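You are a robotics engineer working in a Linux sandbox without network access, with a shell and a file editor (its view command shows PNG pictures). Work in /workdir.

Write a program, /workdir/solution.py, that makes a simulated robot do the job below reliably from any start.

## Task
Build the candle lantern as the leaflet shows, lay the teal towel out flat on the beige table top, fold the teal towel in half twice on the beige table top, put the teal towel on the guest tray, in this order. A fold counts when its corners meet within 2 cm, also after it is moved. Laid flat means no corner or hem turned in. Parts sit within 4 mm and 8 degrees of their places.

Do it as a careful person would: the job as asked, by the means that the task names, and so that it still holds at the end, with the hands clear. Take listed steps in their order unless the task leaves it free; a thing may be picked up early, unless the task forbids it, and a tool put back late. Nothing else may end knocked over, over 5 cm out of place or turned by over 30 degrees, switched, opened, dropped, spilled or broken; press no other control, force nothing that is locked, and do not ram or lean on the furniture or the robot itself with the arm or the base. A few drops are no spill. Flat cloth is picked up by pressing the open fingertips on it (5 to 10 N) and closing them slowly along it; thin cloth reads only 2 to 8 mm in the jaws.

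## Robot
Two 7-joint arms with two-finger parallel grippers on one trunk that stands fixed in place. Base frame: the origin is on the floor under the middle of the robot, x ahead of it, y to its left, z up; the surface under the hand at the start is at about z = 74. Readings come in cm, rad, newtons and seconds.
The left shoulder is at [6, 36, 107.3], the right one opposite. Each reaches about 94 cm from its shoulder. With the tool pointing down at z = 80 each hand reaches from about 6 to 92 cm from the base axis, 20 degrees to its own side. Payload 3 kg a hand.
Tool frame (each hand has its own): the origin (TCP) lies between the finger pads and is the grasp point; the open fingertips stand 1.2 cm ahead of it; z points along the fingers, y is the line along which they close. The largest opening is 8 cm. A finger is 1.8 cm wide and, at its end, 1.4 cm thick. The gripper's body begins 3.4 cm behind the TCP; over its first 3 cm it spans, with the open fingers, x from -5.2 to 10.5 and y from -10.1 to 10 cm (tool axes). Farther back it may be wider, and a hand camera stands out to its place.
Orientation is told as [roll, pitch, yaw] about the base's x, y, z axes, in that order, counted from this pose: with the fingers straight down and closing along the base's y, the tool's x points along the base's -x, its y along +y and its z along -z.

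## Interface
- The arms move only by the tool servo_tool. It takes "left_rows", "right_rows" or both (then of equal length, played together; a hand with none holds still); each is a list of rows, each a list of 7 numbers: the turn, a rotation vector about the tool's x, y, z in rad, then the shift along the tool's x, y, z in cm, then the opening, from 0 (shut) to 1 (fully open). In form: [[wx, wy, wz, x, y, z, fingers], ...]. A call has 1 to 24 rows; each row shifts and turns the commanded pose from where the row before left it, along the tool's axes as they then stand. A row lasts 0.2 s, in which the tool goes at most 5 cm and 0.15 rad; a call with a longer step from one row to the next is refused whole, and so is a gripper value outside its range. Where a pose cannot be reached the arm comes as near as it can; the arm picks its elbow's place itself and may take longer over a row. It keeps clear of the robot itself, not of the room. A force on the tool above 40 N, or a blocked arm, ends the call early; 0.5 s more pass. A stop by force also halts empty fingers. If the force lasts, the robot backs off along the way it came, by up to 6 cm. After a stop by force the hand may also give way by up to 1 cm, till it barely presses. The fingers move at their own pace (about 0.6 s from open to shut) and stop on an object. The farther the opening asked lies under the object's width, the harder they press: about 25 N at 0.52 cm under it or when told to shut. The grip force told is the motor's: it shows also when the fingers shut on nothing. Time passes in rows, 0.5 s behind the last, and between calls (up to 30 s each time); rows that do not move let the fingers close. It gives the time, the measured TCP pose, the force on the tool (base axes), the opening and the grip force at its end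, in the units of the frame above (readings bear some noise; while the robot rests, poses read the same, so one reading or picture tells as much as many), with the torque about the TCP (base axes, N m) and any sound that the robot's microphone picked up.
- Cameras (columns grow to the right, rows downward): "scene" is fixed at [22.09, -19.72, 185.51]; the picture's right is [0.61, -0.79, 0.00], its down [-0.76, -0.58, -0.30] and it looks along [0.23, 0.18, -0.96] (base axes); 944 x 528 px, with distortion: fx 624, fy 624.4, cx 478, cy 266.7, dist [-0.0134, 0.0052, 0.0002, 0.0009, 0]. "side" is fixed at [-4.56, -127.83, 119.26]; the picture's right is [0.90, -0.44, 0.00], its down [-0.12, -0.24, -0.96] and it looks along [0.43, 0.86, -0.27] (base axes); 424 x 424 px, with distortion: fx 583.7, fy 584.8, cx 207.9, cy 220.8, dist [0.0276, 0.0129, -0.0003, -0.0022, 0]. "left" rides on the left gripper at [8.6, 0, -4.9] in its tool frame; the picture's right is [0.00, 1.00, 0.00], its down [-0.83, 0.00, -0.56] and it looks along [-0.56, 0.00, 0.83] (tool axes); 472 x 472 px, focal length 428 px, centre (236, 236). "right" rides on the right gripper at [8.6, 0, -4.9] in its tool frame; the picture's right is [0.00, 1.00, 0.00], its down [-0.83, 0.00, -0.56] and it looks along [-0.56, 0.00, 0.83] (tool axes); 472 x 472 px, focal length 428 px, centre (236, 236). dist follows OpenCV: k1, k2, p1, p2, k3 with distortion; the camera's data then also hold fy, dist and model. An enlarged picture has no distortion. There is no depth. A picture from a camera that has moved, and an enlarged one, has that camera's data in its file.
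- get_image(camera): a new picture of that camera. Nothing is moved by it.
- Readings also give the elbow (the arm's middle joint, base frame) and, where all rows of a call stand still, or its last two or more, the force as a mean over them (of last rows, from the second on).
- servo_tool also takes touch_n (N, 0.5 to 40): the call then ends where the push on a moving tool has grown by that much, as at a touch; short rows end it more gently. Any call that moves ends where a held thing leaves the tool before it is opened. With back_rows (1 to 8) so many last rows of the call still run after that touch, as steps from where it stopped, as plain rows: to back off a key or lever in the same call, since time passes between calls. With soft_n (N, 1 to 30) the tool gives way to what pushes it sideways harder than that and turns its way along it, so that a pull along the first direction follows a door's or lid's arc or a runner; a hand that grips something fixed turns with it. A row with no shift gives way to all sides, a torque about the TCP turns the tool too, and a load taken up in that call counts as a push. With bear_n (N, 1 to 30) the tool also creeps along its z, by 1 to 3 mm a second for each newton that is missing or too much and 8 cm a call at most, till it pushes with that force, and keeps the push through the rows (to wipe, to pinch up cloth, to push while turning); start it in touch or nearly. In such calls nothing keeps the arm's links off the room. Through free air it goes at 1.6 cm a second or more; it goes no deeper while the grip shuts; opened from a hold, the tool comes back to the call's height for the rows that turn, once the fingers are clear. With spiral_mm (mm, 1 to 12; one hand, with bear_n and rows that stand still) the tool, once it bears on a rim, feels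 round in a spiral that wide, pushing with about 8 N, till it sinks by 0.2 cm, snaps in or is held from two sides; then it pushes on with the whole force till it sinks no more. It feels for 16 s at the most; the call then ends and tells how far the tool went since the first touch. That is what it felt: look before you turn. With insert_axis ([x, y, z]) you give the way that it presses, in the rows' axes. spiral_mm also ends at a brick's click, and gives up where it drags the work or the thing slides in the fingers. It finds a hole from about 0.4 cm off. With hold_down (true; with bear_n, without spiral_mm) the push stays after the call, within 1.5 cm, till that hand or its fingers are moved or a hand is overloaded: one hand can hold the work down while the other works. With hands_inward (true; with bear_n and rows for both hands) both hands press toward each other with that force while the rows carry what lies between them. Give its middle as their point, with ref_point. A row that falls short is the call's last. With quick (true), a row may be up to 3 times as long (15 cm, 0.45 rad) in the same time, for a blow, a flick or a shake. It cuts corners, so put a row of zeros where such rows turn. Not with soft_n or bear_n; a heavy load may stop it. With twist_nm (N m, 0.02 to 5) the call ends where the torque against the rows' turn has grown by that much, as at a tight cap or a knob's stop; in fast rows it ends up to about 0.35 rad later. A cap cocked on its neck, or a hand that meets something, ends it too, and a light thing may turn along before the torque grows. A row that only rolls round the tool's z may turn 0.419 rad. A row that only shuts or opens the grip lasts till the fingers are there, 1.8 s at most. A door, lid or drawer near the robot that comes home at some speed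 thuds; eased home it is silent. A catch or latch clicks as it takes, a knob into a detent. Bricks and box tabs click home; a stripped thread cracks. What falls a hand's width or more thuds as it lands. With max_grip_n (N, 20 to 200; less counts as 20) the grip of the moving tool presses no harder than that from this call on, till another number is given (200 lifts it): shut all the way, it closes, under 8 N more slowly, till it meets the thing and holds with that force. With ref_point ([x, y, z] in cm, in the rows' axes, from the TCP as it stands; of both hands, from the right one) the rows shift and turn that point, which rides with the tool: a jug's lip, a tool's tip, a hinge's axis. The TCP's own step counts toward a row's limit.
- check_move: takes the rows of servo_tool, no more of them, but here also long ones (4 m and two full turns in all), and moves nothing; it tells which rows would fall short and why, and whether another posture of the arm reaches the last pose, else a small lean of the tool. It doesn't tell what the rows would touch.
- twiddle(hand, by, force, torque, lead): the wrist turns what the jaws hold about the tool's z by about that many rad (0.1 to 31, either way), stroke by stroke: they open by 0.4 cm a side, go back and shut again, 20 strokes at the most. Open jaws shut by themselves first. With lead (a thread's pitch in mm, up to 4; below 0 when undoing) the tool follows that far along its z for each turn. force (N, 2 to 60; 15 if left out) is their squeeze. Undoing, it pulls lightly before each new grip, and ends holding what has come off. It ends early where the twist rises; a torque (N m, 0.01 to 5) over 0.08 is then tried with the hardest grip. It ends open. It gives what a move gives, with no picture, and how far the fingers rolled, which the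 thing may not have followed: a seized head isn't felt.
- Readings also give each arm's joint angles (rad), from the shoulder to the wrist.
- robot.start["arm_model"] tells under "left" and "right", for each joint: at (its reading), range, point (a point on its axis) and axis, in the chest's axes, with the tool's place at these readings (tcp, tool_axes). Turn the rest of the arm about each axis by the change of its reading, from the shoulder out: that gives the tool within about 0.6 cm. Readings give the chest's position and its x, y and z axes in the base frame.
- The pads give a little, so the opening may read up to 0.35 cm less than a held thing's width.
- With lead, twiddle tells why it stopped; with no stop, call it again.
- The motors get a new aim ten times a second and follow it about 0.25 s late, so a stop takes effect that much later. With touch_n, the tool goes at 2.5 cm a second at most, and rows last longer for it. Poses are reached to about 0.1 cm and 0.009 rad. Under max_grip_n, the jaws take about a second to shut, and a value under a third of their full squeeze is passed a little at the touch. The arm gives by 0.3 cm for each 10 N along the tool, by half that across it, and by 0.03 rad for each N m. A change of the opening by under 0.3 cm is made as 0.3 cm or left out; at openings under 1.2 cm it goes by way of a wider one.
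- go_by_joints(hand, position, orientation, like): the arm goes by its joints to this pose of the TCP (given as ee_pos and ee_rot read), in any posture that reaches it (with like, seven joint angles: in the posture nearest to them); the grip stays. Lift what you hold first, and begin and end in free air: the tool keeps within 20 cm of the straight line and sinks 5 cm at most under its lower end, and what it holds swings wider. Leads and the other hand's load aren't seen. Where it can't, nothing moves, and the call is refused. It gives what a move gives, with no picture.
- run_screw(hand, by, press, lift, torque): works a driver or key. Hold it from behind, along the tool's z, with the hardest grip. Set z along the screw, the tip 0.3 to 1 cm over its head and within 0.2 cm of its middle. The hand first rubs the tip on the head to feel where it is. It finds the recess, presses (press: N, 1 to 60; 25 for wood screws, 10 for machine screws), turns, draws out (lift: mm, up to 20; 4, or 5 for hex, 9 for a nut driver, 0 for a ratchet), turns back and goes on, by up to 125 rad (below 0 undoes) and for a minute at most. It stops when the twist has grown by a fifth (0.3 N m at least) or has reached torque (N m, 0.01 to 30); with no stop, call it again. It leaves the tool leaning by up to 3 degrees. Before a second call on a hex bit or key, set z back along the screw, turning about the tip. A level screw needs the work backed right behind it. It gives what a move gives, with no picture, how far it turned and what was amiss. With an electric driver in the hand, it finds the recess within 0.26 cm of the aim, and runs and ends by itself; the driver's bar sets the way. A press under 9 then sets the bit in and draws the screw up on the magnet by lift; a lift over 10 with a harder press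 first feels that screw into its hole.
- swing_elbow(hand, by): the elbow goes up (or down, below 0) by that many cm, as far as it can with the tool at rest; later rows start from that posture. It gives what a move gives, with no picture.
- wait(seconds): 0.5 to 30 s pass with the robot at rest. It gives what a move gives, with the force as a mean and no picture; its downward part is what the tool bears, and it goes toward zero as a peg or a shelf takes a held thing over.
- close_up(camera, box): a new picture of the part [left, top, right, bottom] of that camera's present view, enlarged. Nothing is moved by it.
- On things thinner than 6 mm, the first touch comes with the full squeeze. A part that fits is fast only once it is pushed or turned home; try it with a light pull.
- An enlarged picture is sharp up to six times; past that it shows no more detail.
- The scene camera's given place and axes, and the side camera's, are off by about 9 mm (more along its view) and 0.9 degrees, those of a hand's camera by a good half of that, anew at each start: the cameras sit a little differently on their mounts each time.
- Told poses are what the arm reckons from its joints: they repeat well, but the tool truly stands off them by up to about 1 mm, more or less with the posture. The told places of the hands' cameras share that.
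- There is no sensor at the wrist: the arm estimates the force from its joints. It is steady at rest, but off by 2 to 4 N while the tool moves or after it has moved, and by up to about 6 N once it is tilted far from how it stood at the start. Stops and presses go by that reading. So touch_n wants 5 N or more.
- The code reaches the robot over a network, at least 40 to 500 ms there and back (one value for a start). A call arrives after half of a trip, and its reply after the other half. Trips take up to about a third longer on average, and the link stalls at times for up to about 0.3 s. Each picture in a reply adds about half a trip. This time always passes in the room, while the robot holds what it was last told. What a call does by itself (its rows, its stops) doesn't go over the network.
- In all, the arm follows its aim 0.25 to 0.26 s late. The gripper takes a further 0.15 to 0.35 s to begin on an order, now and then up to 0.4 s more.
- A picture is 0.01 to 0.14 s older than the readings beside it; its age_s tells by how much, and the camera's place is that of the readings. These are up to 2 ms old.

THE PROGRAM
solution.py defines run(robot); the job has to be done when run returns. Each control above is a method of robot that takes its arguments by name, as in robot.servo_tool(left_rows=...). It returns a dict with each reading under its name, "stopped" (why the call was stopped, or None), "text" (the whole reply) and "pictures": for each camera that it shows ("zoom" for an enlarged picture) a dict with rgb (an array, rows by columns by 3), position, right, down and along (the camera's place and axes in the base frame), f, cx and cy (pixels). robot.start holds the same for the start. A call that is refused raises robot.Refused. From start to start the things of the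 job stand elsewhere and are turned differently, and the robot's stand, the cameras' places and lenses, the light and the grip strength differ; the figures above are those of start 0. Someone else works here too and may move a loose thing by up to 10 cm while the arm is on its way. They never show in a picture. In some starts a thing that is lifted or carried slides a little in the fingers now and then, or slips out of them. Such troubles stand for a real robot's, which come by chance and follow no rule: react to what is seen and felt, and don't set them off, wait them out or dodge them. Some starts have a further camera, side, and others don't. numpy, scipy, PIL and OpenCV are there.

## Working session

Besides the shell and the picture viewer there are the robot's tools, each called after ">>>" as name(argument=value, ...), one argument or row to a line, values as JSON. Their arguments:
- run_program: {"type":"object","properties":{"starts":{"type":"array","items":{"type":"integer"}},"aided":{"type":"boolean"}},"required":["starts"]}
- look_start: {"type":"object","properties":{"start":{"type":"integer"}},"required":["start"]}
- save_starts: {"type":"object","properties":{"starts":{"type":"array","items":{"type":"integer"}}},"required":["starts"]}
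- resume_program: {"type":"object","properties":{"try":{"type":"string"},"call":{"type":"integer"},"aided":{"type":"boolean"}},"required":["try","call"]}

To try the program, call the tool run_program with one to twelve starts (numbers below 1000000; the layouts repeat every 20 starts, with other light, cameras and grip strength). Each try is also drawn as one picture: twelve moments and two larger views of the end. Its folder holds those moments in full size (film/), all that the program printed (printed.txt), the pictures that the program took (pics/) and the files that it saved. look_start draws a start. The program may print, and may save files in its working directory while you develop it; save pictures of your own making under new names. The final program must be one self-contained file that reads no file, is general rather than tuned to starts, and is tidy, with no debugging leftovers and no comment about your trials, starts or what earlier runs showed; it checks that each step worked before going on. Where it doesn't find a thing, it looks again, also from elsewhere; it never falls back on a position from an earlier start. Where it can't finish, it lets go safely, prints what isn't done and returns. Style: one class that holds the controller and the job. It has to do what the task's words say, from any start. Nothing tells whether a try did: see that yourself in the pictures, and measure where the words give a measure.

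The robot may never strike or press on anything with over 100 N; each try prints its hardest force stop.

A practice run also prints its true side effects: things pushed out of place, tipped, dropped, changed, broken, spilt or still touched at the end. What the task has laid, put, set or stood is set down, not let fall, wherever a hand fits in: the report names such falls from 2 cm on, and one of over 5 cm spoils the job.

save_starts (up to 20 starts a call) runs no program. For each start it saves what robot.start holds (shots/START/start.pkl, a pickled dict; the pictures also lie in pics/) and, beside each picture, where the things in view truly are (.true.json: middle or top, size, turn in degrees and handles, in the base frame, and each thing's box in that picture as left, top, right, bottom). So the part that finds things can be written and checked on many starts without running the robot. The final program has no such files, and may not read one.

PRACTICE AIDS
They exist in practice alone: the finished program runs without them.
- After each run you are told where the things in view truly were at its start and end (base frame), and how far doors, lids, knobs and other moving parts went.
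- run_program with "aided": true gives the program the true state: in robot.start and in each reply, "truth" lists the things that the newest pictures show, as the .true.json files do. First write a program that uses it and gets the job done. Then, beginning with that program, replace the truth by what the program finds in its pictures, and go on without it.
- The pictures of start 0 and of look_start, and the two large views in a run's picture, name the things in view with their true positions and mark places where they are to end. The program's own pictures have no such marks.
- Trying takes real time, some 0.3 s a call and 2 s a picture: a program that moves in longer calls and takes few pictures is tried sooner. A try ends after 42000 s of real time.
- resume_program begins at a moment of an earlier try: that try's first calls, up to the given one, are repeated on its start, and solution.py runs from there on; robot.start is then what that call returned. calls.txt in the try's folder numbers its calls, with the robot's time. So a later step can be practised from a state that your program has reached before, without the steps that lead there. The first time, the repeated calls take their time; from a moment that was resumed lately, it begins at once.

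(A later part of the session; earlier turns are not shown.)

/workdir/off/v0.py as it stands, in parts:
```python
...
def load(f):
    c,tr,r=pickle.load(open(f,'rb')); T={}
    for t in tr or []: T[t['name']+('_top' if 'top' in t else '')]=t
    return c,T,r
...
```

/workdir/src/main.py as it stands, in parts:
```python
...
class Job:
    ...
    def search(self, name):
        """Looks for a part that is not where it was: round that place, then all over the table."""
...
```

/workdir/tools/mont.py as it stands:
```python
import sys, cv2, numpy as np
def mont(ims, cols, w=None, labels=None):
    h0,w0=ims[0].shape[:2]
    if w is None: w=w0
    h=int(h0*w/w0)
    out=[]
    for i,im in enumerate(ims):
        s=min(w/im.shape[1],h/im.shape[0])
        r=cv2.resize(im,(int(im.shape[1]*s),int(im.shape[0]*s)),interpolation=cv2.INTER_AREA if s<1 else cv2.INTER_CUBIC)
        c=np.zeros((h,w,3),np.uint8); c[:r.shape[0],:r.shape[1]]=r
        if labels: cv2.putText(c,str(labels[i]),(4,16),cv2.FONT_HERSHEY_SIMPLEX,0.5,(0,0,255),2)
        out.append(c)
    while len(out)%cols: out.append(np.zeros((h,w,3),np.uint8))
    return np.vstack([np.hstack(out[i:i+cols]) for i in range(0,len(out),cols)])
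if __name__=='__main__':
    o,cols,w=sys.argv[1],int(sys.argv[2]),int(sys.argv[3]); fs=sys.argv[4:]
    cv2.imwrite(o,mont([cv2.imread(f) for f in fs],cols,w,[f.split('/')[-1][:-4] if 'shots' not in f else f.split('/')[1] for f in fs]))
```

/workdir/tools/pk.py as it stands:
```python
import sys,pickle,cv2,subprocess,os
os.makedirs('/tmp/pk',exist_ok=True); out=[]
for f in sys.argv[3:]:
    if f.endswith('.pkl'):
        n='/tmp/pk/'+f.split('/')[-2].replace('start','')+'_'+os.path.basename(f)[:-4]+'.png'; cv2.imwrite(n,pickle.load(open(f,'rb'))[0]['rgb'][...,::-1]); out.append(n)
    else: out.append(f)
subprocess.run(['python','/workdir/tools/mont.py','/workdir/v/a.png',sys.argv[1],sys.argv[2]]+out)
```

```bash
cd /workdir && for s in 49 51 43 54; do echo == $s; awk '/DATA.*"half"/{p=1} p{print} /DATA.*"packet"/{if(p){exit}}' runs/040_start$s/log.txt | cut -c1-260; done; grep -h "look_at_towel.*area 1[23]" runs/040_*/log.txt | sed 's/tips.*) v/ v/' | cut -c1-220
```

```text
== 49
DATA {"tag": "half", "t": 451.7, "K": [[36.5, 15.3, 0.3], [66.1, 13.8, 0.6], [65.0, 14.9, 1.5], [35.6, 15.9, 1.0]]}
465s #229  pinch 5.0 2.8 -> () [36.8 15.3 0.3] [62.1 14.0 2.0] [62.9 14.9 5.1] [35.9 15.9 1.0] open 0.48 | L[62.2 12.4 77.6] g0.68 f[0 -2 -0] R[61.5 -4.0 77.5] g1.22 f[-1 1 -2]
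471s #231   release 5.5 -> None [37.0 15.4 0.3] [42.7 15.1 4.3] [40.2 16.1 6.2] [36.2 16.0 1.2] open 0.25 | L[41.4 13.8 79.0] g5.51 f[-1 -2 -1] R[40.2 -3.0 79.0] g5.47 f[-0 1 -0]
473s #232  turn_out 5.5 -> None [37.0 15.3 0.3] [35.3 16.0 1.9] [34.7 17.0 0.5] [36.1 15.9 0.7] open 0.29 | L[35.0 14.3 89.0] g5.51 f[1 -1 0] R[33.7 -2.7 89.0] g5.47 f[-1 0 -1]
483s #236  look_at_towel  -> towel(area 377 24.2x16.8 at [41.3 5.1] ax [0.07 1.00] tips [33 -5]116 [50 15]126 [35 17]129 [48 -6]129 [36 -7]138) v54 T [37.0 15.3 0.3] [35.3 16.0 1.9] [34.7 17.0 0.5] [36.1 15.9 0.7] open 0.29
483s #236 second_fold  -> towel(area 377 24.2x16.8 at [41.3 5.1] ax [0.07 1.00] tips [33 -5]116 [50 15]126 [35 17]129 [48 -6]129 [36 -7]138) 
DATA {"tag": "packet", "t": 483.2, "K": [[37.0, 15.3, 0.3], [35.3, 16.0, 1.9], [34.7, 17.0, 0.5], [36.1, 15.9, 0.7]]}
== 51
DATA {"tag": "half", "t": 580.8, "K": [[64.0, 15.4, 0.9], [34.8, 15.2, 0.8], [35.5, 15.3, 0.3], [65.1, 14.7, 0.3]]}
596s #268  pinch 5.4 2.8 -> () [62.2 15.1 5.0] [35.2 15.4 0.8] [36.0 15.5 0.3] [61.1 14.5 1.9] open 0.47 | L[61.2 12.7 77.4] g0.68 f[1 0 -2] R[61.0 -4.3 77.4] g1.3 f[0 0 -0]
602s #270   release 5.5 -> None [39.9 15.3 6.7] [35.2 15.4 0.9] [36.0 15.5 0.3] [42.8 14.5 3.0] open 0.24 | L[41.3 13.2 78.0] g5.54 f[0 2 -1] R[40.5 -4.0 78.0] g5.54 f[-2 0 0]
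604s #271  turn_out 5.5 -> None [32.8 15.7 0.8] [35.2 15.4 0.8] [36.0 15.5 0.3] [34.0 15.5 2.7] open 0.29 | L[34.7 13.4 88.0] g5.54 f[1 1 -3] R[34.1 -4.0 88.0] g5.54 f[1 0 -1]
614s #275  look_at_towel  -> towel(area 373 23.2x16.8 at [40.9 4.7] ax [-0.00 1.00] tips [34 -7]108 [33 15]120 [49 16]120 [48 -7]126) v62 T [32.8 15.7 0.8] [35.2 15.4 0.8] [36.0 15.5 0.3] [34.0 15.5 2.7] open 0.29
614s #275 second_fold  -> towel(area 373 23.2x16.8 at [40.9 4.7] ax [-0.00 1.00] tips [34 -7]108 [33 15]120 [49 16]120 [48 -7]126) 
DATA {"tag": "packet", "t": 614.3, "K": [[32.8, 15.7, 0.8], [35.2, 15.4, 0.8], [36.0, 15.5, 0.3], [34.0, 15.5, 2.7]]}
== 43
DATA {"tag": "half", "t": 489.0, "K": [[69.9, 15.3, 0.8], [40.3, 15.8, 0.8], [40.6, 15.0, 0.3], [70.2, 14.9, 0.3]]}
502s #240  pinch 5.4 2.8 -> () [66.5 15.0 2.9] [40.9 16.1 0.8] [41.1 15.3 0.3] [66.1 14.6 1.8] open 0.47 | L[66.2 13.1 77.3] g0.96 f[1 -1 -3] R[66.2 -3.7 77.5] g0.8 f[1 3 2]
508s #242   release 5.5 -> None [47.1 14.6 4.9] [40.7 15.9 0.9] [40.9 15.1 0.3] [47.6 14.0 4.0] open 0.24 | L[46.3 13.4 78.0] g5.52 f[-0 -0 -1] R[46.5 -4.3 78.1] g5.48 f[1 0 1]
510s #243  turn_out 5.5 -> None [37.1 14.7 0.9] [40.7 16.0 0.9] [40.9 15.1 0.3] [38.6 14.2 2.6] open 0.29 | L[39.8 13.4 87.9] g5.52 f[1 -1 -2] R[40.0 -4.4 88.0] g5.48 f[2 3 -1]
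520s #247  look_at_towel  -> towel(area 384 23.8x17.3 at [46.1 4.7] ax [-0.06 1.00] tips [37 15]108 [40 -7]120 [54 16]127 [54 -6]132 [41 16]151) v55 T [37.1 14.7 0.9] [40.7 16.0 0.9] [40.9 15.1 0.3] [38.6 14.2 2.6] open 0.29
520s #247 second_fold  -> towel(area 384 23.8x17.3 at [46.1 4.7] ax [-0.06 1.00] tips [37 15]108 [40 -7]120 [54 16]127 [54 -6]132 [41 16]151) 
DATA {"tag": "packet", "t": 520.0, "K": [[37.1, 14.7, 0.9], [40.7, 16.0, 0.9], [40.9, 15.1, 0.3], [38.6, 14.2, 2.6]]}
== 54
DATA {"tag": "half", "t": 514.7, "K": [[72.7, 15.1, 0.7], [43.2, 15.5, 0.9], [43.8, 15.3, 0.3], [73.4, 14.0, 0.4]]}
528s #267  pinch 5.4 2.8 -> () [70.9 14.1 5.2] [43.9 15.8 0.9] [44.6 15.6 0.3] [69.3 13.6 1.7] open 0.46 | L[69.4 12.5 77.2] g0.72 f[-1 -0 0] R[68.8 -4.8 77.4] g1.42 f[0 1 2]
533s #269   release 5.5 -> None [47.1 14.7 7.0] [44.1 15.8 0.9] [44.7 15.6 0.3] [48.1 12.6 6.0] open 0.24 | L[48.3 13.4 78.1] g5.53 f[-2 -2 -2] R[47.7 -4.1 78.0] g5.53 f[0 1 3]
536s #270  turn_out 5.5 -> None [40.9 16.0 -1.2] [44.1 15.8 0.8] [44.7 15.6 0.3] [42.0 14.6 2.6] open 0.29 | L[41.8 13.7 88.0] g5.53 f[1 -1 1] R[41.2 -4.0 88.0] g5.53 f[2 0 1]
544s #274  look_at_towel  -> towel(area 364 23.0x16.9 at [48.8 4.9] ax [0.06 1.00] tips [41 15]115 [57 15]115 [56 -7]124 [40 -4]128) v65 T [40.9 16.0 -1.3] [44.1 15.8 0.7] [44.7 15.6 0.3] [42.0 14.6 2.6] open 0.29
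544s #274 second_fold  -> towel(area 364 23.0x16.9 at [48.8 4.9] ax [0.06 1.00] tips [41 15]115 [57 15]115 [56 -7]124 [40 -4]128) 
DATA {"tag": "packet", "t": 544.5, "K": [[40.9, 16.0, -1.3], [44.1, 15.8, 0.7], [44.7, 15.6, 0.3], [42.0, 14.6, 2.6]]}
541s #241 look_at_towel  -> towel(area 1294 44.5x30.1 at [44.7 -0.8] ax [0.04 1.00]  v50 T [30.5 21.9 0.5] [59.8 21.1 0.3] [58.1 -23.6 0.4] [28.9 -21.8 0.3] open 1.0
977s #406 look_at_towel  -> towel(area 1299 44.9x30.2 at [45.4 3.7] ax [-0.03 1.00]  v69 T [58.9 26.6 0.3] [29.5 25.2 1.0] [31.3 -18.8 1.3] [59.8 -18.2 0.5] open 1.0
446s #222 look_at_towel  -> towel(area 1276 44.6x30.5 at [54.9 -0.3] ax [0.06 1.00]  v53 T [70.0 20.9 0.3] [41.1 21.7 0.3] [38.8 -21.3 1.1] [67.5 -23.5 0.3] open 0.98
643s #293 look_at_towel  -> towel(area 1260 44.7x30.4 at [54.6 0.3] ax [0.04 1.00]  v61 T [66.1 -22.6 0.6] [38.4 -20.9 1.1] [40.3 22.0 0.7] [69.4 21.6 0.3] open 0.97
790s #345 look_at_towel  -> towel(area 1294 44.9x30.1 at [55.4 0.3] ax [-0.02 1.00]  v64 T [40.7 -22.3 0.8] [70.3 -21.9 0.3] [69.0 22.9 0.3] [40.0 21.0 1.0] open 1.0
322s #179 look_at_towel  -> towel(area 1292 44.9x30.1 at [52.7 0.6] ax [0.01 1.00]  v46 T [38.0 22.9 0.3] [66.5 22.8 0.7] [66.8 -22.0 0.3] [37.7 -20.6 0.0] open 0.99
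368s #197 look_at_towel  -> towel(area 1300 44.8x30.1 at [54.2 1.8] ax [0.05 1.00]  v47 T [69.3 23.6 0.4] [40.0 23.7 0.6] [38.5 -19.9 0.8] [67.3 -20.9 1.0] open 0.99
711s #336 look_at_towel  -> towel(area 1308 45.2x30.0 at [54.6 1.5] ax [0.01 1.00]  v65 T [68.4 -21.3 0.4] [39.3 -20.0 0.5] [39.9 24.0 0.3] [69.6 23.0 0.3] open 1.0
791s #357 look_at_towel  -> towel(area 1217 44.2x30.1 at [43.2 7.3] ax [-0.01 1.00]  v62 T [57.5 29.5 0.4] [28.0 28.3 0.3] [28.9 -14.6 1.5] [53.6 -14.4 1.5] open 0.93
410s #211 look_at_towel  -> towel(area 1292 44.6x30.2 at [49.2 -1.4] ax [0.00 1.00]  v52 T [34.6 -22.3 1.4] [63.6 -23.7 0.3] [63.1 20.7 0.9] [34.1 20.2 0.7] open 0.98
534s #250 look_at_towel  -> towel(area 1300 44.9x30.0 at [50.4 7.5] ax [-0.02 1.00]  v60 T [64.2 30.1 0.3] [35.1 29.3 0.3] [35.7 -14.7 0.3] [64.5 -14.5 0.9] open 0.99
473s #249 look_at_towel  -> towel(area 1275 44.8x30.6 at [58.4 0.5] ax [0.12 0.99]  v63 T [75.1 20.9 0.3] [45.8 23.5 0.3] [40.6 -18.8 0.1] [69.3 -23.2 0.3] open 0.98
913s #419 look_at_towel  -> towel(area 1254 44.8x30.2 at [56.8 -0.8] ax [-0.02 1.00]  v85 T [41.5 21.3 0.7] [67.5 18.8 0.3] [71.1 -23.0 0.3] [42.0 -21.9 0.3] open 0.97
342s #171 look_at_towel  -> towel(area 1266 44.8x30.2 at [54.4 1.0] ax [-0.01 1.00]  v44 T [68.0 23.6 0.3] [39.3 22.3 1.0] [39.9 -21.3 0.4] [68.1 -20.9 1.0] open 0.98
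473s #227 look_at_towel  -> towel(area 1296 44.9x30.3 at [44.8 -0.1] ax [0.03 1.00]  v55 T [30.4 22.0 0.6] [60.0 22.0 0.3] [58.2 -22.9 0.3] [28.9 -21.6 0.6] open 0.99
792s #343 look_at_towel  -> towel(area 1270 44.5x30.6 at [45.6 -0.4] ax [0.03 1.00]  v68 T [30.9 21.5 1.2] [60.2 21.7 0.3] [58.0 -22.7 0.3] [29.8 -21.7 0.3] open 0.98
```

```bash
cd /workdir && cat > tools/ed.py <<'E'
import sys,re,glob,numpy as np
np.set_printoptions(precision=1,suppress=True,floatmode='fixed')
def vs(s): return [np.array(v.split(),float) for v in re.findall(r'\[([-\d. ]+)\]',s)]
for d in sorted(glob.glob(f'runs/{sys.argv[1]}_start*')):
    L=open(d+'/log.txt').read().split('\n'); a0=0
    for i,l in enumerate(L):
        if m:=re.search(r' look_at_towel .*area (\d+) .* v(\d+)',l): a0=m[1]; v0=m[2]; i0=i
        if ' spread_by_edge  -> None' in l:
            blk=L[i0:i]; nxt=next((re.search(r'area (\d+)',x)[1] for x in L[i:] if 'look_at_towel' in x and 'area' in x),'?')
            sp=[x for x in blk if ' spread ' in x][0]; rel=[x for x in blk if ' release ' in x][0]; to=[x for x in blk if ' turn_out ' in x][0]; st=[x for x in blk if ' stretch ' in x][0]
            e=[x for x in blk if 'long_edge' in x][0]; turn=re.search(r'turn=(\S+)\)',e)[1]
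            s=f"{d[-2:]} v{v0} {a0}->{nxt} turn {turn} n{sum(' pinch ' in x for x in blk)} span {re.search(r'-> (\S+)',st)[1][:4]}"
            K=vs(sp.split('|')[0]); H=vs(sp.split('|')[1])[::2]; g=re.findall(r' g(\S+)',sp); K2=vs(rel.split('|')[0]); K3=vs(to.split('|')[0])
            for h,gg in zip(H,g):
                k=int(np.argmin([np.linalg.norm((c-h)[:2]) for c in K])); o=h*[1,1,0]
                s+=f" | g{gg} {K[k]-o} {K2[k]-o} {K3[k]-o}"
            print(s)
E
python3 tools/ed.py 040 | sed 's/\[ /[/g; s/  */ /g'; grep -h "find_leaflet" runs/040_*/log.txt runs/016_*/log.txt | cut -c1-150 | head -30; python3 -c "
import pickle; s=pickle.load(open('shots/0/start.pkl','rb')); m=s['arm_model']['left']; print(m)" | cut -c1-1500
```

```text
40 v43 813->846 turn -0.62 n1 span 42.9 | g0.68 [7.4 -1.2 2.5] [9.4 -2.5 2.4] [8.4 -1.7 3.3] | g0.46 [0.2 -2.8 2.1] [3.4 -1.8 1.2] [0.9 -2.0 1.7]
40 v48 598->965 turn -0.24 n1 span 41.3 | g0.42 [-0.1 1.7 1.9] [3.3 0.6 2.8] [-0.8 1.6 2.7] | g0.76 [3.1 -0.9 1.6] [4.9 -1.2 1.0] [2.9 -1.9 1.4]
40 v49 965->1294 turn 0.21 n1 span 40.0 | g0.46 [0.7 2.7 1.5] [2.4 2.4 1.6] [-4.1 2.4 0.5] | g0.61 [1.8 -0.8 0.8] [3.2 -0.9 0.9] [-5.6 -2.2 0.3]
42 v51 553->434 turn -0.19 n1 span 41.0 | g0.65 [4.9 0.9 0.4] [5.3 0.9 0.3] [5.4 0.9 0.4] | g0.43 [0.2 -2.5 1.0] [6.4 -2.0 0.7] [3.2 -2.3 0.6]
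42 v60 699->557 turn 0.39 n1 span 40.2 | g0.43 [1.6 1.0 0.8] [6.8 0.5 0.8] [2.4 2.2 1.1] | g0.54 [4.1 2.0 0.3] [6.2 3.5 0.7] [7.8 -1.0 0.3]
42 v65 692->1137 turn -0.35 n1 span 39.4 | g0.58 [0.2 2.2 1.0] [3.1 1.6 1.0] [-0.2 1.7 3.2] | g0.43 [2.2 -1.5 0.9] [4.9 -2.2 1.1] [3.0 -2.6 2.2]
42 v66 1137->1102 turn -0.01 n1 span 40.1 | g0.47 [2.1 2.0 0.8] [3.9 2.1 1.1] [1.3 2.1 2.4] | g0.4 [0.1 -2.3 1.6] [2.9 -2.0 2.5] [1.0 -2.6 1.0]
42 v67 1102->1116 turn 0.03 n1 span 40.3 | g0.43 [0.2 2.1 1.2] [2.4 2.3 1.0] [-0.9 2.4 3.1] | g0.58 [1.2 -1.4 0.9] [3.6 -2.1 1.2] [2.1 -2.1 1.2]
42 v68 1116->1299 turn 0.11 n1 span 42.4 | g0.43 [0.0 2.3 1.5] [1.4 0.9 4.9] [-3.9 2.4 1.0] | g0.43 [0.8 0.0 0.4] [1.0 0.6 2.7] [-2.2 -0.2 1.3]
43 v52 755->1276 turn -0.77 n1 span 39.1 | g0.48 [0.1 2.7 3.3] [0.4 2.1 4.4] [-3.3 2.7 0.3] | g0.48 [0.1 -2.5 1.3] [4.2 0.1 0.9] [-5.5 -2.2 1.1]
43 v60 741->1260 turn 0.54 n1 span 40.5 | g0.48 [0.2 2.0 1.0] [2.1 2.4 0.9] [-4.2 2.5 0.7] | g0.6 [0.2 -2.3 3.4] [3.6 -1.4 1.2] [-5.8 -1.2 1.1]
43 v61 1260->1087 turn 0.08 n2 span 41.0 | g0.48 [3.9 1.2 0.9] [5.3 1.0 0.9] [3.2 1.2 0.9] | g0.64 [0.5 -2.6 1.3] [2.0 -2.7 1.9] [-1.4 -2.8 2.7]
43 v62 1087->1110 turn -0.17 n1 span 40.7 | g0.48 [3.1 1.3 0.9] [5.7 1.1 0.8] [3.8 1.4 0.9] | g0.48 [0.8 -2.5 1.7] [2.0 -2.7 2.1] [-1.3 -2.8 2.9]
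43 v63 1110->1294 turn -0.10 n1 span 40.6 | g0.52 [1.9 0.5 0.6] [3.5 1.4 1.0] [-4.5 1.3 1.0] | g0.64 [0.4 -2.7 1.6] [1.5 -2.6 2.4] [-3.7 -2.3 0.8]
44 v57 667->567 turn -0.40 n1 span 45.3 | g0.68 [2.7 -1.9 3.1] [4.4 -3.4 2.4] [3.7 -2.5 3.2] | g0.4 [1.4 -3.9 0.3] [4.8 -1.4 0.3] [4.7 -1.4 0.3]
44 v65 700->581 turn -0.59 n1 span 37.3 | g0.44 [1.5 2.3 0.8] [1.0 3.1 2.7] [-2.0 3.3 1.0] | g0.57 [0.3 -2.4 1.1] [2.6 -1.2 2.6] [-3.5 -1.6 1.6]
46 v45 416->1292 turn -0.26 n1 span 40.8 | g0.42 [0.6 1.5 4.9] [1.5 -0.3 5.6] [-5.9 1.2 0.3] | g0.44 [1.8 -1.4 0.8] [4.0 -1.7 1.0] [-6.2 -2.8 0.0]
46 v46 1292->1300 turn 0.00 n1 span 40.4 | g0.44 [0.2 1.9 1.2] [2.7 1.9 1.6] [-4.0 2.0 0.6] | g0.42 [0.1 -2.4 1.1] [3.4 -2.4 1.2] [-5.5 -2.3 0.8]
46 v63 779->933 turn 0.18 n2 span 38.9 | g0.52 [3.9 2.0 2.0] [8.9 1.8 2.3] [5.9 2.2 2.3] | g0.44 [0.2 -2.9 1.5] [3.9 -1.8 1.8] [-1.8 -1.7 4.6]
46 v64 933->1308 turn -0.16 n1 span 40.5 | g0.42 [0.2 2.2 1.2] [2.5 2.3 1.3] [-4.1 2.3 0.3] | g0.44 [1.5 -1.5 0.8] [3.0 -2.2 1.5] [-4.6 -2.3 0.5]
46 v77 738->1020 turn -0.65 n1 span 39.6 | g0.62 [0.3 -0.1 4.4] [4.2 0.8 4.4] [-0.5 1.7 3.9] | g0.48 [0.0 -2.2 1.0] [6.2 -2.5 0.7] [3.0 -2.7 1.3]
46 v78 1020->? turn -0.13 n1 span 40.5 | g0.44 [0.2 2.2 1.4] [2.5 2.2 1.1] [-4.3 2.1 0.6] | g0.44 [0.4 -2.5 1.4] [2.3 -2.8 1.8] [-3.9 -2.6 1.1]
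48 v48 609->778 turn 0.28 n1 span 42.5 | g0.35 [11.1 6.0 1.2] [12.7 6.8 0.8] [7.5 10.8 0.3] | g0.7 [-0.2 -3.1 1.7] [-8.4 4.0 2.4] [-8.4 4.0 2.4]
48 v49 778->1002 turn 0.91 n1 span 39.2 | g0.4 [0.2 2.5 1.1] [3.6 2.5 0.9] [3.3 2.7 1.0] | g0.41 [1.3 -1.8 3.9] [-0.5 6.2 2.2] [-0.5 6.3 2.2]
48 v50 1002->955 turn 0.24 n1 span 40.1 | g0.34 [2.2 2.6 1.6] [7.8 2.5 2.0] [-2.1 3.2 3.8] | g0.47 [3.6 -1.4 1.1] [5.3 -0.5 0.8] [4.8 -0.4 0.8]
48 v51 955->901 turn 0.19 n1 span 40.0 | g0.43 [0.2 2.7 1.4] [5.6 2.9 0.8] [1.9 3.2 0.9] | g0.49 [3.6 -0.1 2.1] [4.6 0.2 1.4] [3.2 -0.2 2.0]
48 v52 901->1054 turn 0.20 n1 span 40.1 | g0.42 [1.3 2.1 0.9] [3.6 2.2 1.0] [2.1 2.5 1.4] | g0.7 [0.0 -1.6 1.0] [1.9 -1.3 2.2] [0.1 -2.1 1.7]
48 v57 666->937 turn -0.40 n1 span 38.4 | g0.46 [2.6 2.4 0.3] [3.4 2.4 0.3] [-1.9 2.2 0.3] | g0.41 [2.1 -1.6 0.9] [4.5 -1.5 1.3] [1.1 -2.5 2.5]
48 v58 937->726 turn -0.58 n1 span 50.2 | g0.78 [0.3 2.4 1.3] [-2.6 -4.1 3.9] [-2.6 -4.1 3.9] | g0.42 [0.3 -3.3 2.0] [1.0 -3.7 1.1] [0.3 -3.9 1.5]
48 v61 726->1217 turn 0.42 n1 span 38.5 | g0.55 [2.0 1.8 1.0] [3.8 2.1 1.4] [-5.4 2.7 0.3] | g0.65 [1.5 -2.4 1.0] [2.0 -3.1 1.8] [-4.5 -2.9 1.5]
48 v62 1217->1116 turn 0.08 n1 span 39.5 | g0.44 [0.2 2.6 1.6] [3.8 2.3 3.0] [0.7 2.5 3.5] | g0.25 [2.5 -2.5 1.8] [4.6 -2.2 1.2] [1.7 -2.5 2.8]
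48 v63 1116->? turn -0.01 n1 span 38.8 | g0.44 [1.4 1.7 0.9] [2.3 1.2 3.8] [-4.9 1.8 0.3] | g0.4 [0.1 -0.5 1.0] [1.3 -3.2 0.3] [-5.8 -3.6 2.1]
49 v51 745->1292 turn -0.63 n1 span 40.6 | g0.32 [1.1 1.6 3.9] [1.5 1.0 3.2] [-5.5 0.6 0.7] | g0.36 [0.1 -2.5 1.1] [3.4 -2.8 1.6] [-4.9 -2.7 1.4]
49 v74 602->486 turn -0.46 n1 span 40.5 | g0.76 [3.3 -2.0 0.3] [6.0 -2.2 0.3] [3.9 0.7 0.5] | g0.79 [-0.5 -2.3 1.6] [4.2 -2.0 0.7] [0.9 -2.1 1.4]
51 v59 680->1300 turn 0.49 n1 span 41.2 | g0.67 [1.5 0.8 0.5] [1.5 0.9 4.3] [-4.2 2.0 0.3] | g1.44 [0.0 -2.1 3.3] [-0.7 -0.6 4.6] [-3.7 -1.9 0.3]
51 v76 769->961 turn -0.64 n1 span 40.8 | g0.83 [0.0 1.3 0.2] [3.1 1.0 0.6] [1.4 1.6 2.5] | g0.46 [0.8 -2.5 1.1] [2.4 -2.3 1.4] [-0.8 -2.6 2.9]
51 v77 961->636 turn -0.56 n1 span 47.9 | g0.82 [0.2 0.7 1.5] [1.6 0.8 3.6] [-4.4 0.5 1.9] | g0.47 [0.2 -2.7 2.3] [2.8 -1.1 2.0] [-0.7 -1.6 3.1]
53 v47 623->854 turn -0.36 n1 span 42.9 | g0.82 [0.0 0.5 4.7] [-1.2 0.5 4.4] [-4.6 0.0 1.5] | g0.51 [3.0 -0.5 1.2] [-1.1 1.6 5.1] [-4.5 -0.9 0.3]
53 v48 854->656 turn -0.54 n1 span 44.7 | g0.68 [1.7 4.3 0.6] [3.8 3.8 1.0] [2.6 4.4 0.8] | g0.48 [0.2 -2.4 1.3] [2.1 -0.5 2.1] [0.6 -1.0 1.8]
53 v74 732->527 turn -0.48 n1 span 38.7 | g0.54 [1.9 1.5 2.1] [2.9 2.9 1.5] [-0.6 3.2 2.1] | g0.65 [0.6 -1.7 0.5] [6.1 -2.2 0.9] [3.1 -2.2 1.8]
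54 v62 662->1275 turn -0.59 n1 span 35.6 | g0.27 [-1.0 5.6 0.3] [-0.8 6.2 0.8] [-0.9 6.4 0.3] | g0.47 [0.1 -2.2 1.2] [4.1 -0.9 0.9] [-6.2 -1.7 0.2]
54 v79 743->515 turn 0.61 n1 span 40.2 | g0.65 [2.1 1.7 1.0] [3.8 2.1 1.3] [0.0 2.2 3.8] | g0.61 [-0.1 -2.1 3.7] [0.7 -1.7 1.6] [-0.1 -1.8 1.7]
54 v84 735->1254 turn -0.49 n1 span 40.8 | g0.58 [0.1 2.4 2.8] [3.1 1.6 1.8] [-5.4 1.5 0.7] | g0.47 [1.5 -0.6 0.6] [3.6 -1.4 2.4] [-4.8 -2.2 0.3]
54 v85 1254->1097 turn -0.12 n1 span 39.6 | g0.38 [2.6 2.2 0.8] [3.4 2.4 0.8] [2.2 2.8 0.9] | g0.65 [0.2 -2.3 2.4] [3.7 -1.8 1.9] [0.8 -2.3 2.6]
54 v86 1097->? turn -0.09 n1 span 40.8 | g0.4 [0.2 2.3 1.3] [0.4 1.8 4.0] [-3.4 2.2 0.8] | g0.47 [0.1 -2.1 1.3] [1.2 -0.4 4.9] [-4.1 -2.0 0.9]
58 v43 758->1266 turn 0.51 n1 span 40.7 | g0.67 [1.4 1.9 1.1] [2.3 1.1 4.1] [-4.4 2.4 1.0] | g1.44 [0.3 -2.5 3.0] [-0.3 -0.3 4.8] [-3.8 -1.7 0.4]
59 v53 599->1017 turn -0.21 n1 span 40.2 | g0.81 [1.0 2.6 1.7] [2.6 0.6 5.5] [-4.7 2.0 2.5] | g0.44 [0.2 -2.5 1.2] [3.1 -0.7 3.8] [-3.8 -2.8 0.7]
59 v54 1017->1296 turn -0.33 n1 span 40.2 | g0.59 [0.4 2.7 1.3] [2.2 2.5 1.8] [-4.1 2.6 0.6] | g0.4 [1.7 -1.2 0.8] [4.2 -1.5 0.9] [-5.7 -2.2 0.6]
59 v67 760->1270 turn 0.53 n1 span 39.3 | g0.59 [0.5 2.6 1.1] [2.9 1.2 3.4] [-3.8 2.6 1.2] | g0.31 [-0.2 -3.2 3.2] [0.1 -1.0 5.5] [-4.8 -2.8 0.3]
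59 v68 1270->986 turn 0.05 n2 span 39.0 | g0.29 [0.4 2.5 1.3] [2.8 1.6 1.3] [0.6 1.3 3.2] | g0.4 [1.6 -0.4 0.7] [4.0 -3.3 0.9] [3.9 -3.2 0.9]
59 v69 986->855 turn 0.35 n1 span 44.3 | g0.66 [0.2 2.6 1.1] [3.3 0.0 2.1] [-0.1 0.7 2.8] | g0.64 [7.3 2.5 1.8] [7.9 2.8 1.8] [7.8 2.8 1.9]
13s #14  find_leaflet 0.6 -> None (foot=[75.20 1.20] back=[1.00 -0.05])T[84.0, 0.4, 87.3] tilt 0 yaw -92.0
16s #14  find_leaflet 0.6 -> None (foot=[66.40 9.20] back=[0.98 -0.21])T[75.9, 7.2, 87.3] tilt 0 yaw -103.0
14s #14  find_leaflet 0.6 -> None (foot=[75.60 11.20] back=[1.00 -0.03])T[85.2, 2.9, 87.3] tilt 0 yaw -91.0
15s #14  find_leaflet 0.6 -> None (foot=[66.40 14.00] back=[0.99 -0.10])T[76.2, 13.8, 87.3] tilt 0 yaw -96.0
13s #14  find_leaflet 0.6 -> None (foot=[78.00 10.80] back=[0.98 0.21])T[87.7, 13.2, 87.3] tilt 0 yaw -79.0
14s #14  find_leaflet 0.6 -> None (foot=[67.20 8.40] back=[0.98 -0.18])T[77.2, 6.5, 87.3] tilt 0 yaw -101.0
14s #14  find_leaflet 0.6 -> None (foot=[71.20 -0.80] back=[1.00 -0.05])T[80.8, -1.4, 87.3] tilt 0 yaw -92.0
16s #14  find_leaflet 0.6 -> None (foot=[78.00 4.00] back=[1.00 0.08])T[87.9, 5.2, 87.3] tilt 0 yaw -85.0
14s #14  find_leaflet 0.6 -> None NoneT[90.8, 5.3, 87.3] tilt 0 yaw -89.0
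16s #16  find_leaflet 0.6 -> None (foot=[80.80 4.40] back=[1.00 0.03])T[90.8, 5.3, 87.3] tilt 0 yaw -89.0
14s #14  find_leaflet 0.6 -> None (foot=[86.40 -10.00] back=[1.00 0.03])
14s #14  find_leaflet 0.6 -> None (foot=[83.20 -3.20] back=[1.00 0.08])
16s #14  find_leaflet 0.6 -> None (foot=[68.40 1.20] back=[0.98 -0.18])T[77.7, -0.1, 87.3] tilt 0 yaw -102.0
14s #14  find_leaflet  -> 0.91 (foot=[74.00 1.20] back=[1.00 -0.03])T[84.0, 0.4, 87.3] tilt 0 yaw -92.0
19s #14  find_leaflet  -> 0.89 (foot=[71.20 6.80] back=[0.97 0.26])T[81.0, 9.8, 87.3] tilt 0 yaw -75.0
16s #14  find_leaflet  -> 0.85 (foot=[66.40 8.40] back=[0.97 -0.23])T[75.9, 7.2, 87.3] tilt 0 yaw -103.0
18s #14  find_leaflet  -> 0.82 (foot=[66.80 14.40] back=[0.99 -0.13])T[76.2, 13.8, 87.3] tilt 0 yaw -96.0
13s #14  find_leaflet  -> 0.85 (foot=[80.00 -3.20] back=[1.00 -0.08])T[89.9, -3.3, 87.3] tilt 0 yaw -93.0
18s #14  find_leaflet  -> 0.89 (foot=[77.60 2.80] back=[0.96 0.28])T[86.6, 5.5, 87.3] tilt 0 yaw -75.0
16s #14  find_leaflet  -> 0.83 (foot=[78.40 11.20] back=[0.98 0.21])T[87.7, 13.2, 87.3] tilt 0 yaw -79.0
14s #14  find_leaflet  -> 0.76 (foot=[67.20 8.00] back=[0.99 -0.16])T[77.3, 6.5, 87.3] tilt 0 yaw -101.0
15s #14  find_leaflet  -> 0.77 (foot=[78.80 5.60] back=[1.00 0.05])T[87.9, 5.2, 87.3] tilt 0 yaw -85.0
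15s #14  find_leaflet  -> 0.59 None
17s #16  find_leaflet  -> 0.59 None
19s #18  find_leaflet  -> 0.56 None
15s #14  find_leaflet  -> 0.84 (foot=[85.60 -10.00] back=[1.00 0.00])
13s #14  find_leaflet  -> 0.86 (foot=[84.00 -3.60] back=[1.00 0.08])T[93.0, -2.0, 87.3] tilt 0 yaw -86.0
{'at': [0.30107, 0.19181, 0.08744, 1.95093, -0.02094, 0.99938, 0.39846], 'range': [[-2.86234, 2.86234], [-1.72788, 1.72788], [-2.86234, 2.86234], [0.10472, 3.03687], [-2.86234, 2.86234], [-0.57596, 3.12414], [-3.64774, 2.07694]], 'point': [[6.0, 36.0, 0.0], [6.0, 36.0, 0.0], [11.75, 34.21, 31.02], [19.25, 31.13, 29.45], [53.2, 17.04, 15.63], [53.2, 17.04, 15.63], [61.32, 13.64, 4.93]], 'axis': [[0.0, 0.0, -1.0], [0.2966, 0.955, 0.0], [-0.1821, 0.0566, -0.9817], [0.3774, 0.9259, -0.0167], [-0.7756, 0.3258, 0.5407], [0.3879, 0.9217, 0.0009], [-0.0005, -0.0008, 1.0]], 'slides': [False, False, False, False, False, False, False], 'tcp': [61.32, 13.65, -5.07], 'tool_axes': [[-1.0, -0.0002, -0.0005], [-0.0002, 1.0, 0.0008], [0.0005, 0.0008, -1.0]]}
```

```bash
cd /workdir && for s in 46 59 49 51 43 54 40; do echo == $s; awk '/DATA.*"flat"/{p=1} p&&!/turn_out/{print} /first_fold/{p=0}' runs/040_start$s/log.txt | sed 's/tips.*) v/ v/; s/"tag": //; s/"//g' | grep -v "first_fold\|half" | cut -c1-235; done
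```

```text
== 46
DATA {flat, t: 368.5, K: [[69.3, 23.6, 0.4], [40.0, 23.7, 0.6], [38.5, -19.9, 0.8], [67.3, -20.9, 1.0]], psi: -0.07, near: 0.61, far: 0.53, margin: 4.6, end: 2.22, apex: 12.27, roll: 0}
389s #202  pinch 6.0 -> () [68.9 21.0 0.4] [39.3 20.4 0.6] [39.0 -18.1 0.8] [68.3 -18.4 1.0] open 0.9 | L[65.9 1.6 77.0] g0.42 f[-1 -1 -2] R[42.5 2.3 77.3] g0.42 f[0 -2 -3]
405s #206  release  -> None [68.3 14.8 0.3] [38.9 13.4 0.7] [42.4 16.6 0.3] [69.7 9.0 0.3] open 0.5 | L[66.1 -5.0 77.1] g3.98 f[-1 -0 -0] R[43.1 -4.9 76.9] g4.02 f[-1 -1 -1]
413s #210  look_at_towel  -> towel(area 663 31.0x24.0 at [54.4 4.7] ax [1.00 0.00]  v48 T [68.3 14.8 0.3] [38.9 13.4 0.7] [42.4 16.6 0.3] [69.7 9.0 0.3] open 0.5
DATA {flat, t: 711.4, K: [[68.4, -21.3, 0.4], [39.3, -20.0, 0.5], [39.9, 24.0, 0.3], [69.6, 23.0, 0.3]], psi: -0.34, near: 0.93, far: -0.11, margin: 4.6, end: 3.56, apex: 11.33, roll: 0.3}
732s #341  pinch 6.0 -> () [69.5 -18.7 0.4] [39.9 -17.6 0.7] [39.7 21.8 0.3] [69.5 20.4 0.3] open 0.89 | L[66.3 1.5 77.1] g0.48 f[-1 -1 -3] R[43.0 2.3 77.3] g0.72 f[-0 -0 -3]
749s #345  release  -> None [70.2 14.1 0.6] [42.4 12.7 0.3] [37.1 11.8 0.1] [66.5 15.3 0.9] open 0.52 | L[66.1 -4.9 76.9] g3.96 f[-0 -0 -1] R[43.0 -4.9 77.0] g3.96 f[1 1 -0]
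758s #351  look_at_towel  -> towel(area 677 33.3x22.6 at [53.9 4.1] ax [1.00 0.02]  v67 T [70.2 14.1 0.6] [42.4 12.7 0.3] [37.1 11.8 0.1] [66.5 15.3 0.9] open 0.53
== 59
DATA {flat, t: 473.0, K: [[30.4, 22.0, 0.6], [60.0, 22.0, 0.3], [58.2, -22.9, 0.3], [28.9, -21.6, 0.6]], psi: -0.41, near: 0.83, far: -0.21, margin: 4.6, end: 3.22, apex: 11.53, roll: 0.3}
494s #232  pinch 6.0 -> () [29.9 19.8 0.7] [59.6 19.2 0.3] [59.5 -20.5 0.3] [30.0 -19.6 0.6] open 0.88 | L[56.5 -0.3 77.1] g0.62 f[-1 0 -1] R[33.2 0.2 77.2] g0.48 f[-0 1 -2]
513s #236  release  -> None [27.6 11.1 0.3] [57.0 14.9 0.7] [61.2 13.3 0.5] [33.3 12.2 0.3] open 0.51 | L[56.8 -4.9 76.8] g3.98 f[-0 0 1] R[33.4 -4.8 76.9] g3.96 f[0 0 0]
521s #240  look_at_towel  -> towel(area 694 33.9x23.1 at [44.8 3.1] ax [1.00 0.05]  v56 T [27.6 11.1 0.3] [57.0 14.9 0.7] [61.2 13.3 0.5] [33.3 12.2 0.3] open 0.54
== 49
DATA {flat, t: 410.4, K: [[34.6, -22.3, 1.4], [63.6, -23.7, 0.3], [63.1, 20.7, 0.9], [34.1, 20.2, 0.7]], psi: -0.05, near: 0.76, far: 0.41, margin: 4.2, end: 3.59, apex: 12.4, roll: 0.3}
432s #216  pinch 6.0 -> () [34.9 -20.6 1.2] [64.3 -21.5 0.3] [63.9 18.2 0.9] [34.4 18.6 0.6] open 0.9 | L[60.9 -1.2 77.2] g0.65 f[-1 -1 0] R[37.6 -0.7 77.4] g0.65 f[-1 -2 -2]
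444s #220  release  -> None [36.5 15.3 0.3] [66.1 13.8 0.7] [65.0 14.9 1.5] [35.6 15.9 1.0] open 0.5 | L[61.6 -5.0 77.0] g4.0 f[-1 -0 1] R[38.6 -5.0 77.0] g4.0 f[-0 -0 -1]
452s #224  look_at_towel  -> towel(area 674 30.9x22.8 at [50.4 4.9] ax [-1.00 0.03]  v53 T [36.5 15.3 0.3] [66.1 13.8 0.6] [65.0 14.9 1.5] [35.6 15.9 1.0] open 0.51
== 51
DATA {flat, t: 534.2, K: [[64.2, 30.1, 0.3], [35.1, 29.3, 0.3], [35.7, -14.7, 0.3], [64.5, -14.5, 0.9]], psi: -0.17, near: 0.76, far: -0.13, margin: 4.6, end: 3.29, apex: 11.75, roll: 0}
555s #255  pinch 6.0 -> () [64.7 27.2 0.3] [35.1 27.0 0.3] [35.9 -12.3 0.3] [65.3 -12.0 1.0] open 0.89 | L[62.1 8.0 77.0] g0.43 f[-0 0 -2] R[38.8 7.5 77.3] g0.44 f[-1 -1 1]
572s #259  release  -> None [64.0 15.4 0.9] [34.8 15.2 0.8] [35.5 15.3 0.3] [65.1 14.7 0.3] open 0.51 | L[61.5 -5.0 77.1] g4.03 f[1 1 -2] R[38.2 -4.9 76.9] g4.02 f[0 -1 2]
581s #263  look_at_towel  -> towel(area 674 30.4x23.0 at [49.9 4.4] ax [1.00 0.00]  v61 T [64.0 15.4 0.9] [34.8 15.2 0.8] [35.5 15.3 0.3] [65.1 14.7 0.3] open 0.53
== 43
DATA {flat, t: 446.4, K: [[70.0, 20.9, 0.3], [41.1, 21.7, 0.3], [38.8, -21.3, 1.1], [67.5, -23.5, 0.3]], psi: -0.06, near: 0.55, far: -0.16, margin: 4.6, end: 3.54, apex: 11.31, roll: 0}
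468s #227  pinch 6.0 -> () [70.7 18.2 0.3] [41.1 19.8 0.3] [39.3 -19.5 0.9] [68.7 -21.1 0.3] open 0.9 | L[66.6 -0.6 77.1] g0.44 f[1 -0 -2] R[43.3 0.3 77.3] g0.64 f[2 3 1]
481s #231  release  -> None [69.9 15.3 0.8] [40.3 15.8 0.8] [40.6 15.0 0.3] [70.2 14.9 0.3] open 0.51 | L[66.5 -5.1 77.0] g3.96 f[2 1 -1] R[43.2 -4.9 76.9] g3.96 f[-0 2 1]
489s #235  look_at_towel  -> towel(area 676 30.0x23.6 at [55.3 4.7] ax [-1.00 0.00]  v54 T [69.9 15.3 0.8] [40.3 15.8 0.8] [40.6 15.0 0.3] [70.2 14.9 0.3] open 0.51
DATA {flat, t: 790.0, K: [[40.7, -22.3, 0.8], [70.3, -21.9, 0.3], [69.0, 22.9, 0.3], [40.0, 21.0, 1.0]], psi: -0.2, near: 0.7, far: -0.17, margin: 4.6, end: 2.3, apex: 12.3, roll: 0.3}
810s #350  pinch 6.0 -> () [41.4 -20.2 0.8] [71.2 -19.1 0.3] [69.4 20.2 0.3] [39.8 18.9 0.9] open 0.9 | L[67.0 0.9 77.0] g0.44 f[1 -1 -3] R[43.8 0.0 77.3] g0.48 f[-1 3 1]
822s #354  release  -> None [40.5 15.1 0.3] [70.2 15.0 0.3] [69.6 15.6 0.9] [40.1 15.2 1.5] open 0.52 | L[66.4 -5.0 77.1] g4.04 f[0 -0 -1] R[43.4 -5.0 77.0] g4.0 f[1 3 2]
829s #358  look_at_towel  -> towel(area 675 30.4x23.2 at [55.1 4.7] ax [-1.00 0.00]  v65 T [40.5 15.1 0.3] [70.2 15.0 0.3] [69.6 15.6 0.9] [40.1 15.2 1.5] open 0.52
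== 54
DATA {flat, t: 472.9, K: [[75.1, 20.9, 0.3], [45.8, 23.5, 0.3], [40.6, -18.8, 0.1], [69.3, -23.2, 0.3]], psi: -0.21, near: 0.62, far: 0.05, margin: 4.6, end: 2.26, apex: 11.64, roll: 0}
493s #254  pinch 6.0 -> () [75.3 17.9 0.3] [45.8 21.6 0.3] [41.5 -16.7 0.5] [70.8 -20.7 0.3] open 0.89 | L[69.8 -0.6 77.0] g0.45 f[-2 1 1] R[46.6 2.1 77.4] g0.45 f[1 2 -0]
507s #258  release  -> None [72.7 15.1 0.7] [43.2 15.5 0.9] [43.8 15.3 0.3] [73.4 14.0 0.4] open 0.51 | L[68.9 -5.0 77.1] g4.05 f[-1 1 2] R[45.6 -4.8 76.9] g4.03 f[1 2 4]
515s #262  look_at_towel  -> towel(area 673 30.3x23.3 at [58.0 4.2] ax [-1.00 0.02]  v64 T [72.7 15.1 0.7] [43.2 15.5 0.9] [43.8 15.3 0.3] [73.4 14.0 0.4] open 0.51
== 40
DATA {flat, t: 541.0, K: [[30.5, 21.9, 0.5], [59.8, 21.1, 0.3], [58.1, -23.6, 0.4], [28.9, -21.8, 0.3]], psi: -0.12, near: 0.6, far: -0.06, margin: 4.2, end: 2.71, apex: 11.74, roll: 0.55}
560s #246  pinch 6.0 -> () [30.4 19.9 0.5] [60.2 18.6 0.3] [58.7 -21.4 0.4] [29.3 -19.5 0.3] open 0.91 | L[56.4 -0.9 77.2] g0.44 f[1 1 -1] R[33.0 -0.0 77.2] g0.61 f[1 -0 -1]
571s #250  release  -> None [30.2 15.5 1.5] [59.9 15.6 0.8] [60.9 14.7 0.3] [31.2 15.2 0.7] open 0.52 | L[56.6 -4.9 76.9] g4.05 f[0 2 2] R[33.6 -4.8 76.9] g3.97 f[2 -1 0]
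579s #254  look_at_towel  -> towel(area 678 31.0x23.0 at [45.3 4.8] ax [-1.00 0.02]  v51 T [30.2 15.5 1.5] [59.9 15.6 0.8] [60.9 14.7 0.3] [31.2 15.2 0.7] open 0.52
```

```bash
cd /workdir && python3 tools/pk.py 4 472 runs/040_start46/p047*.pkl runs/040_start46/p048*.pkl runs/040_start46/p065*.pkl runs/040_start46/p067*.pkl runs/040_start59/p055*.pkl runs/040_start59/p056*.pkl runs/040_start43/p061*.pkl runs/040_start51/p062*.pkl
```

```text
(no output)
```

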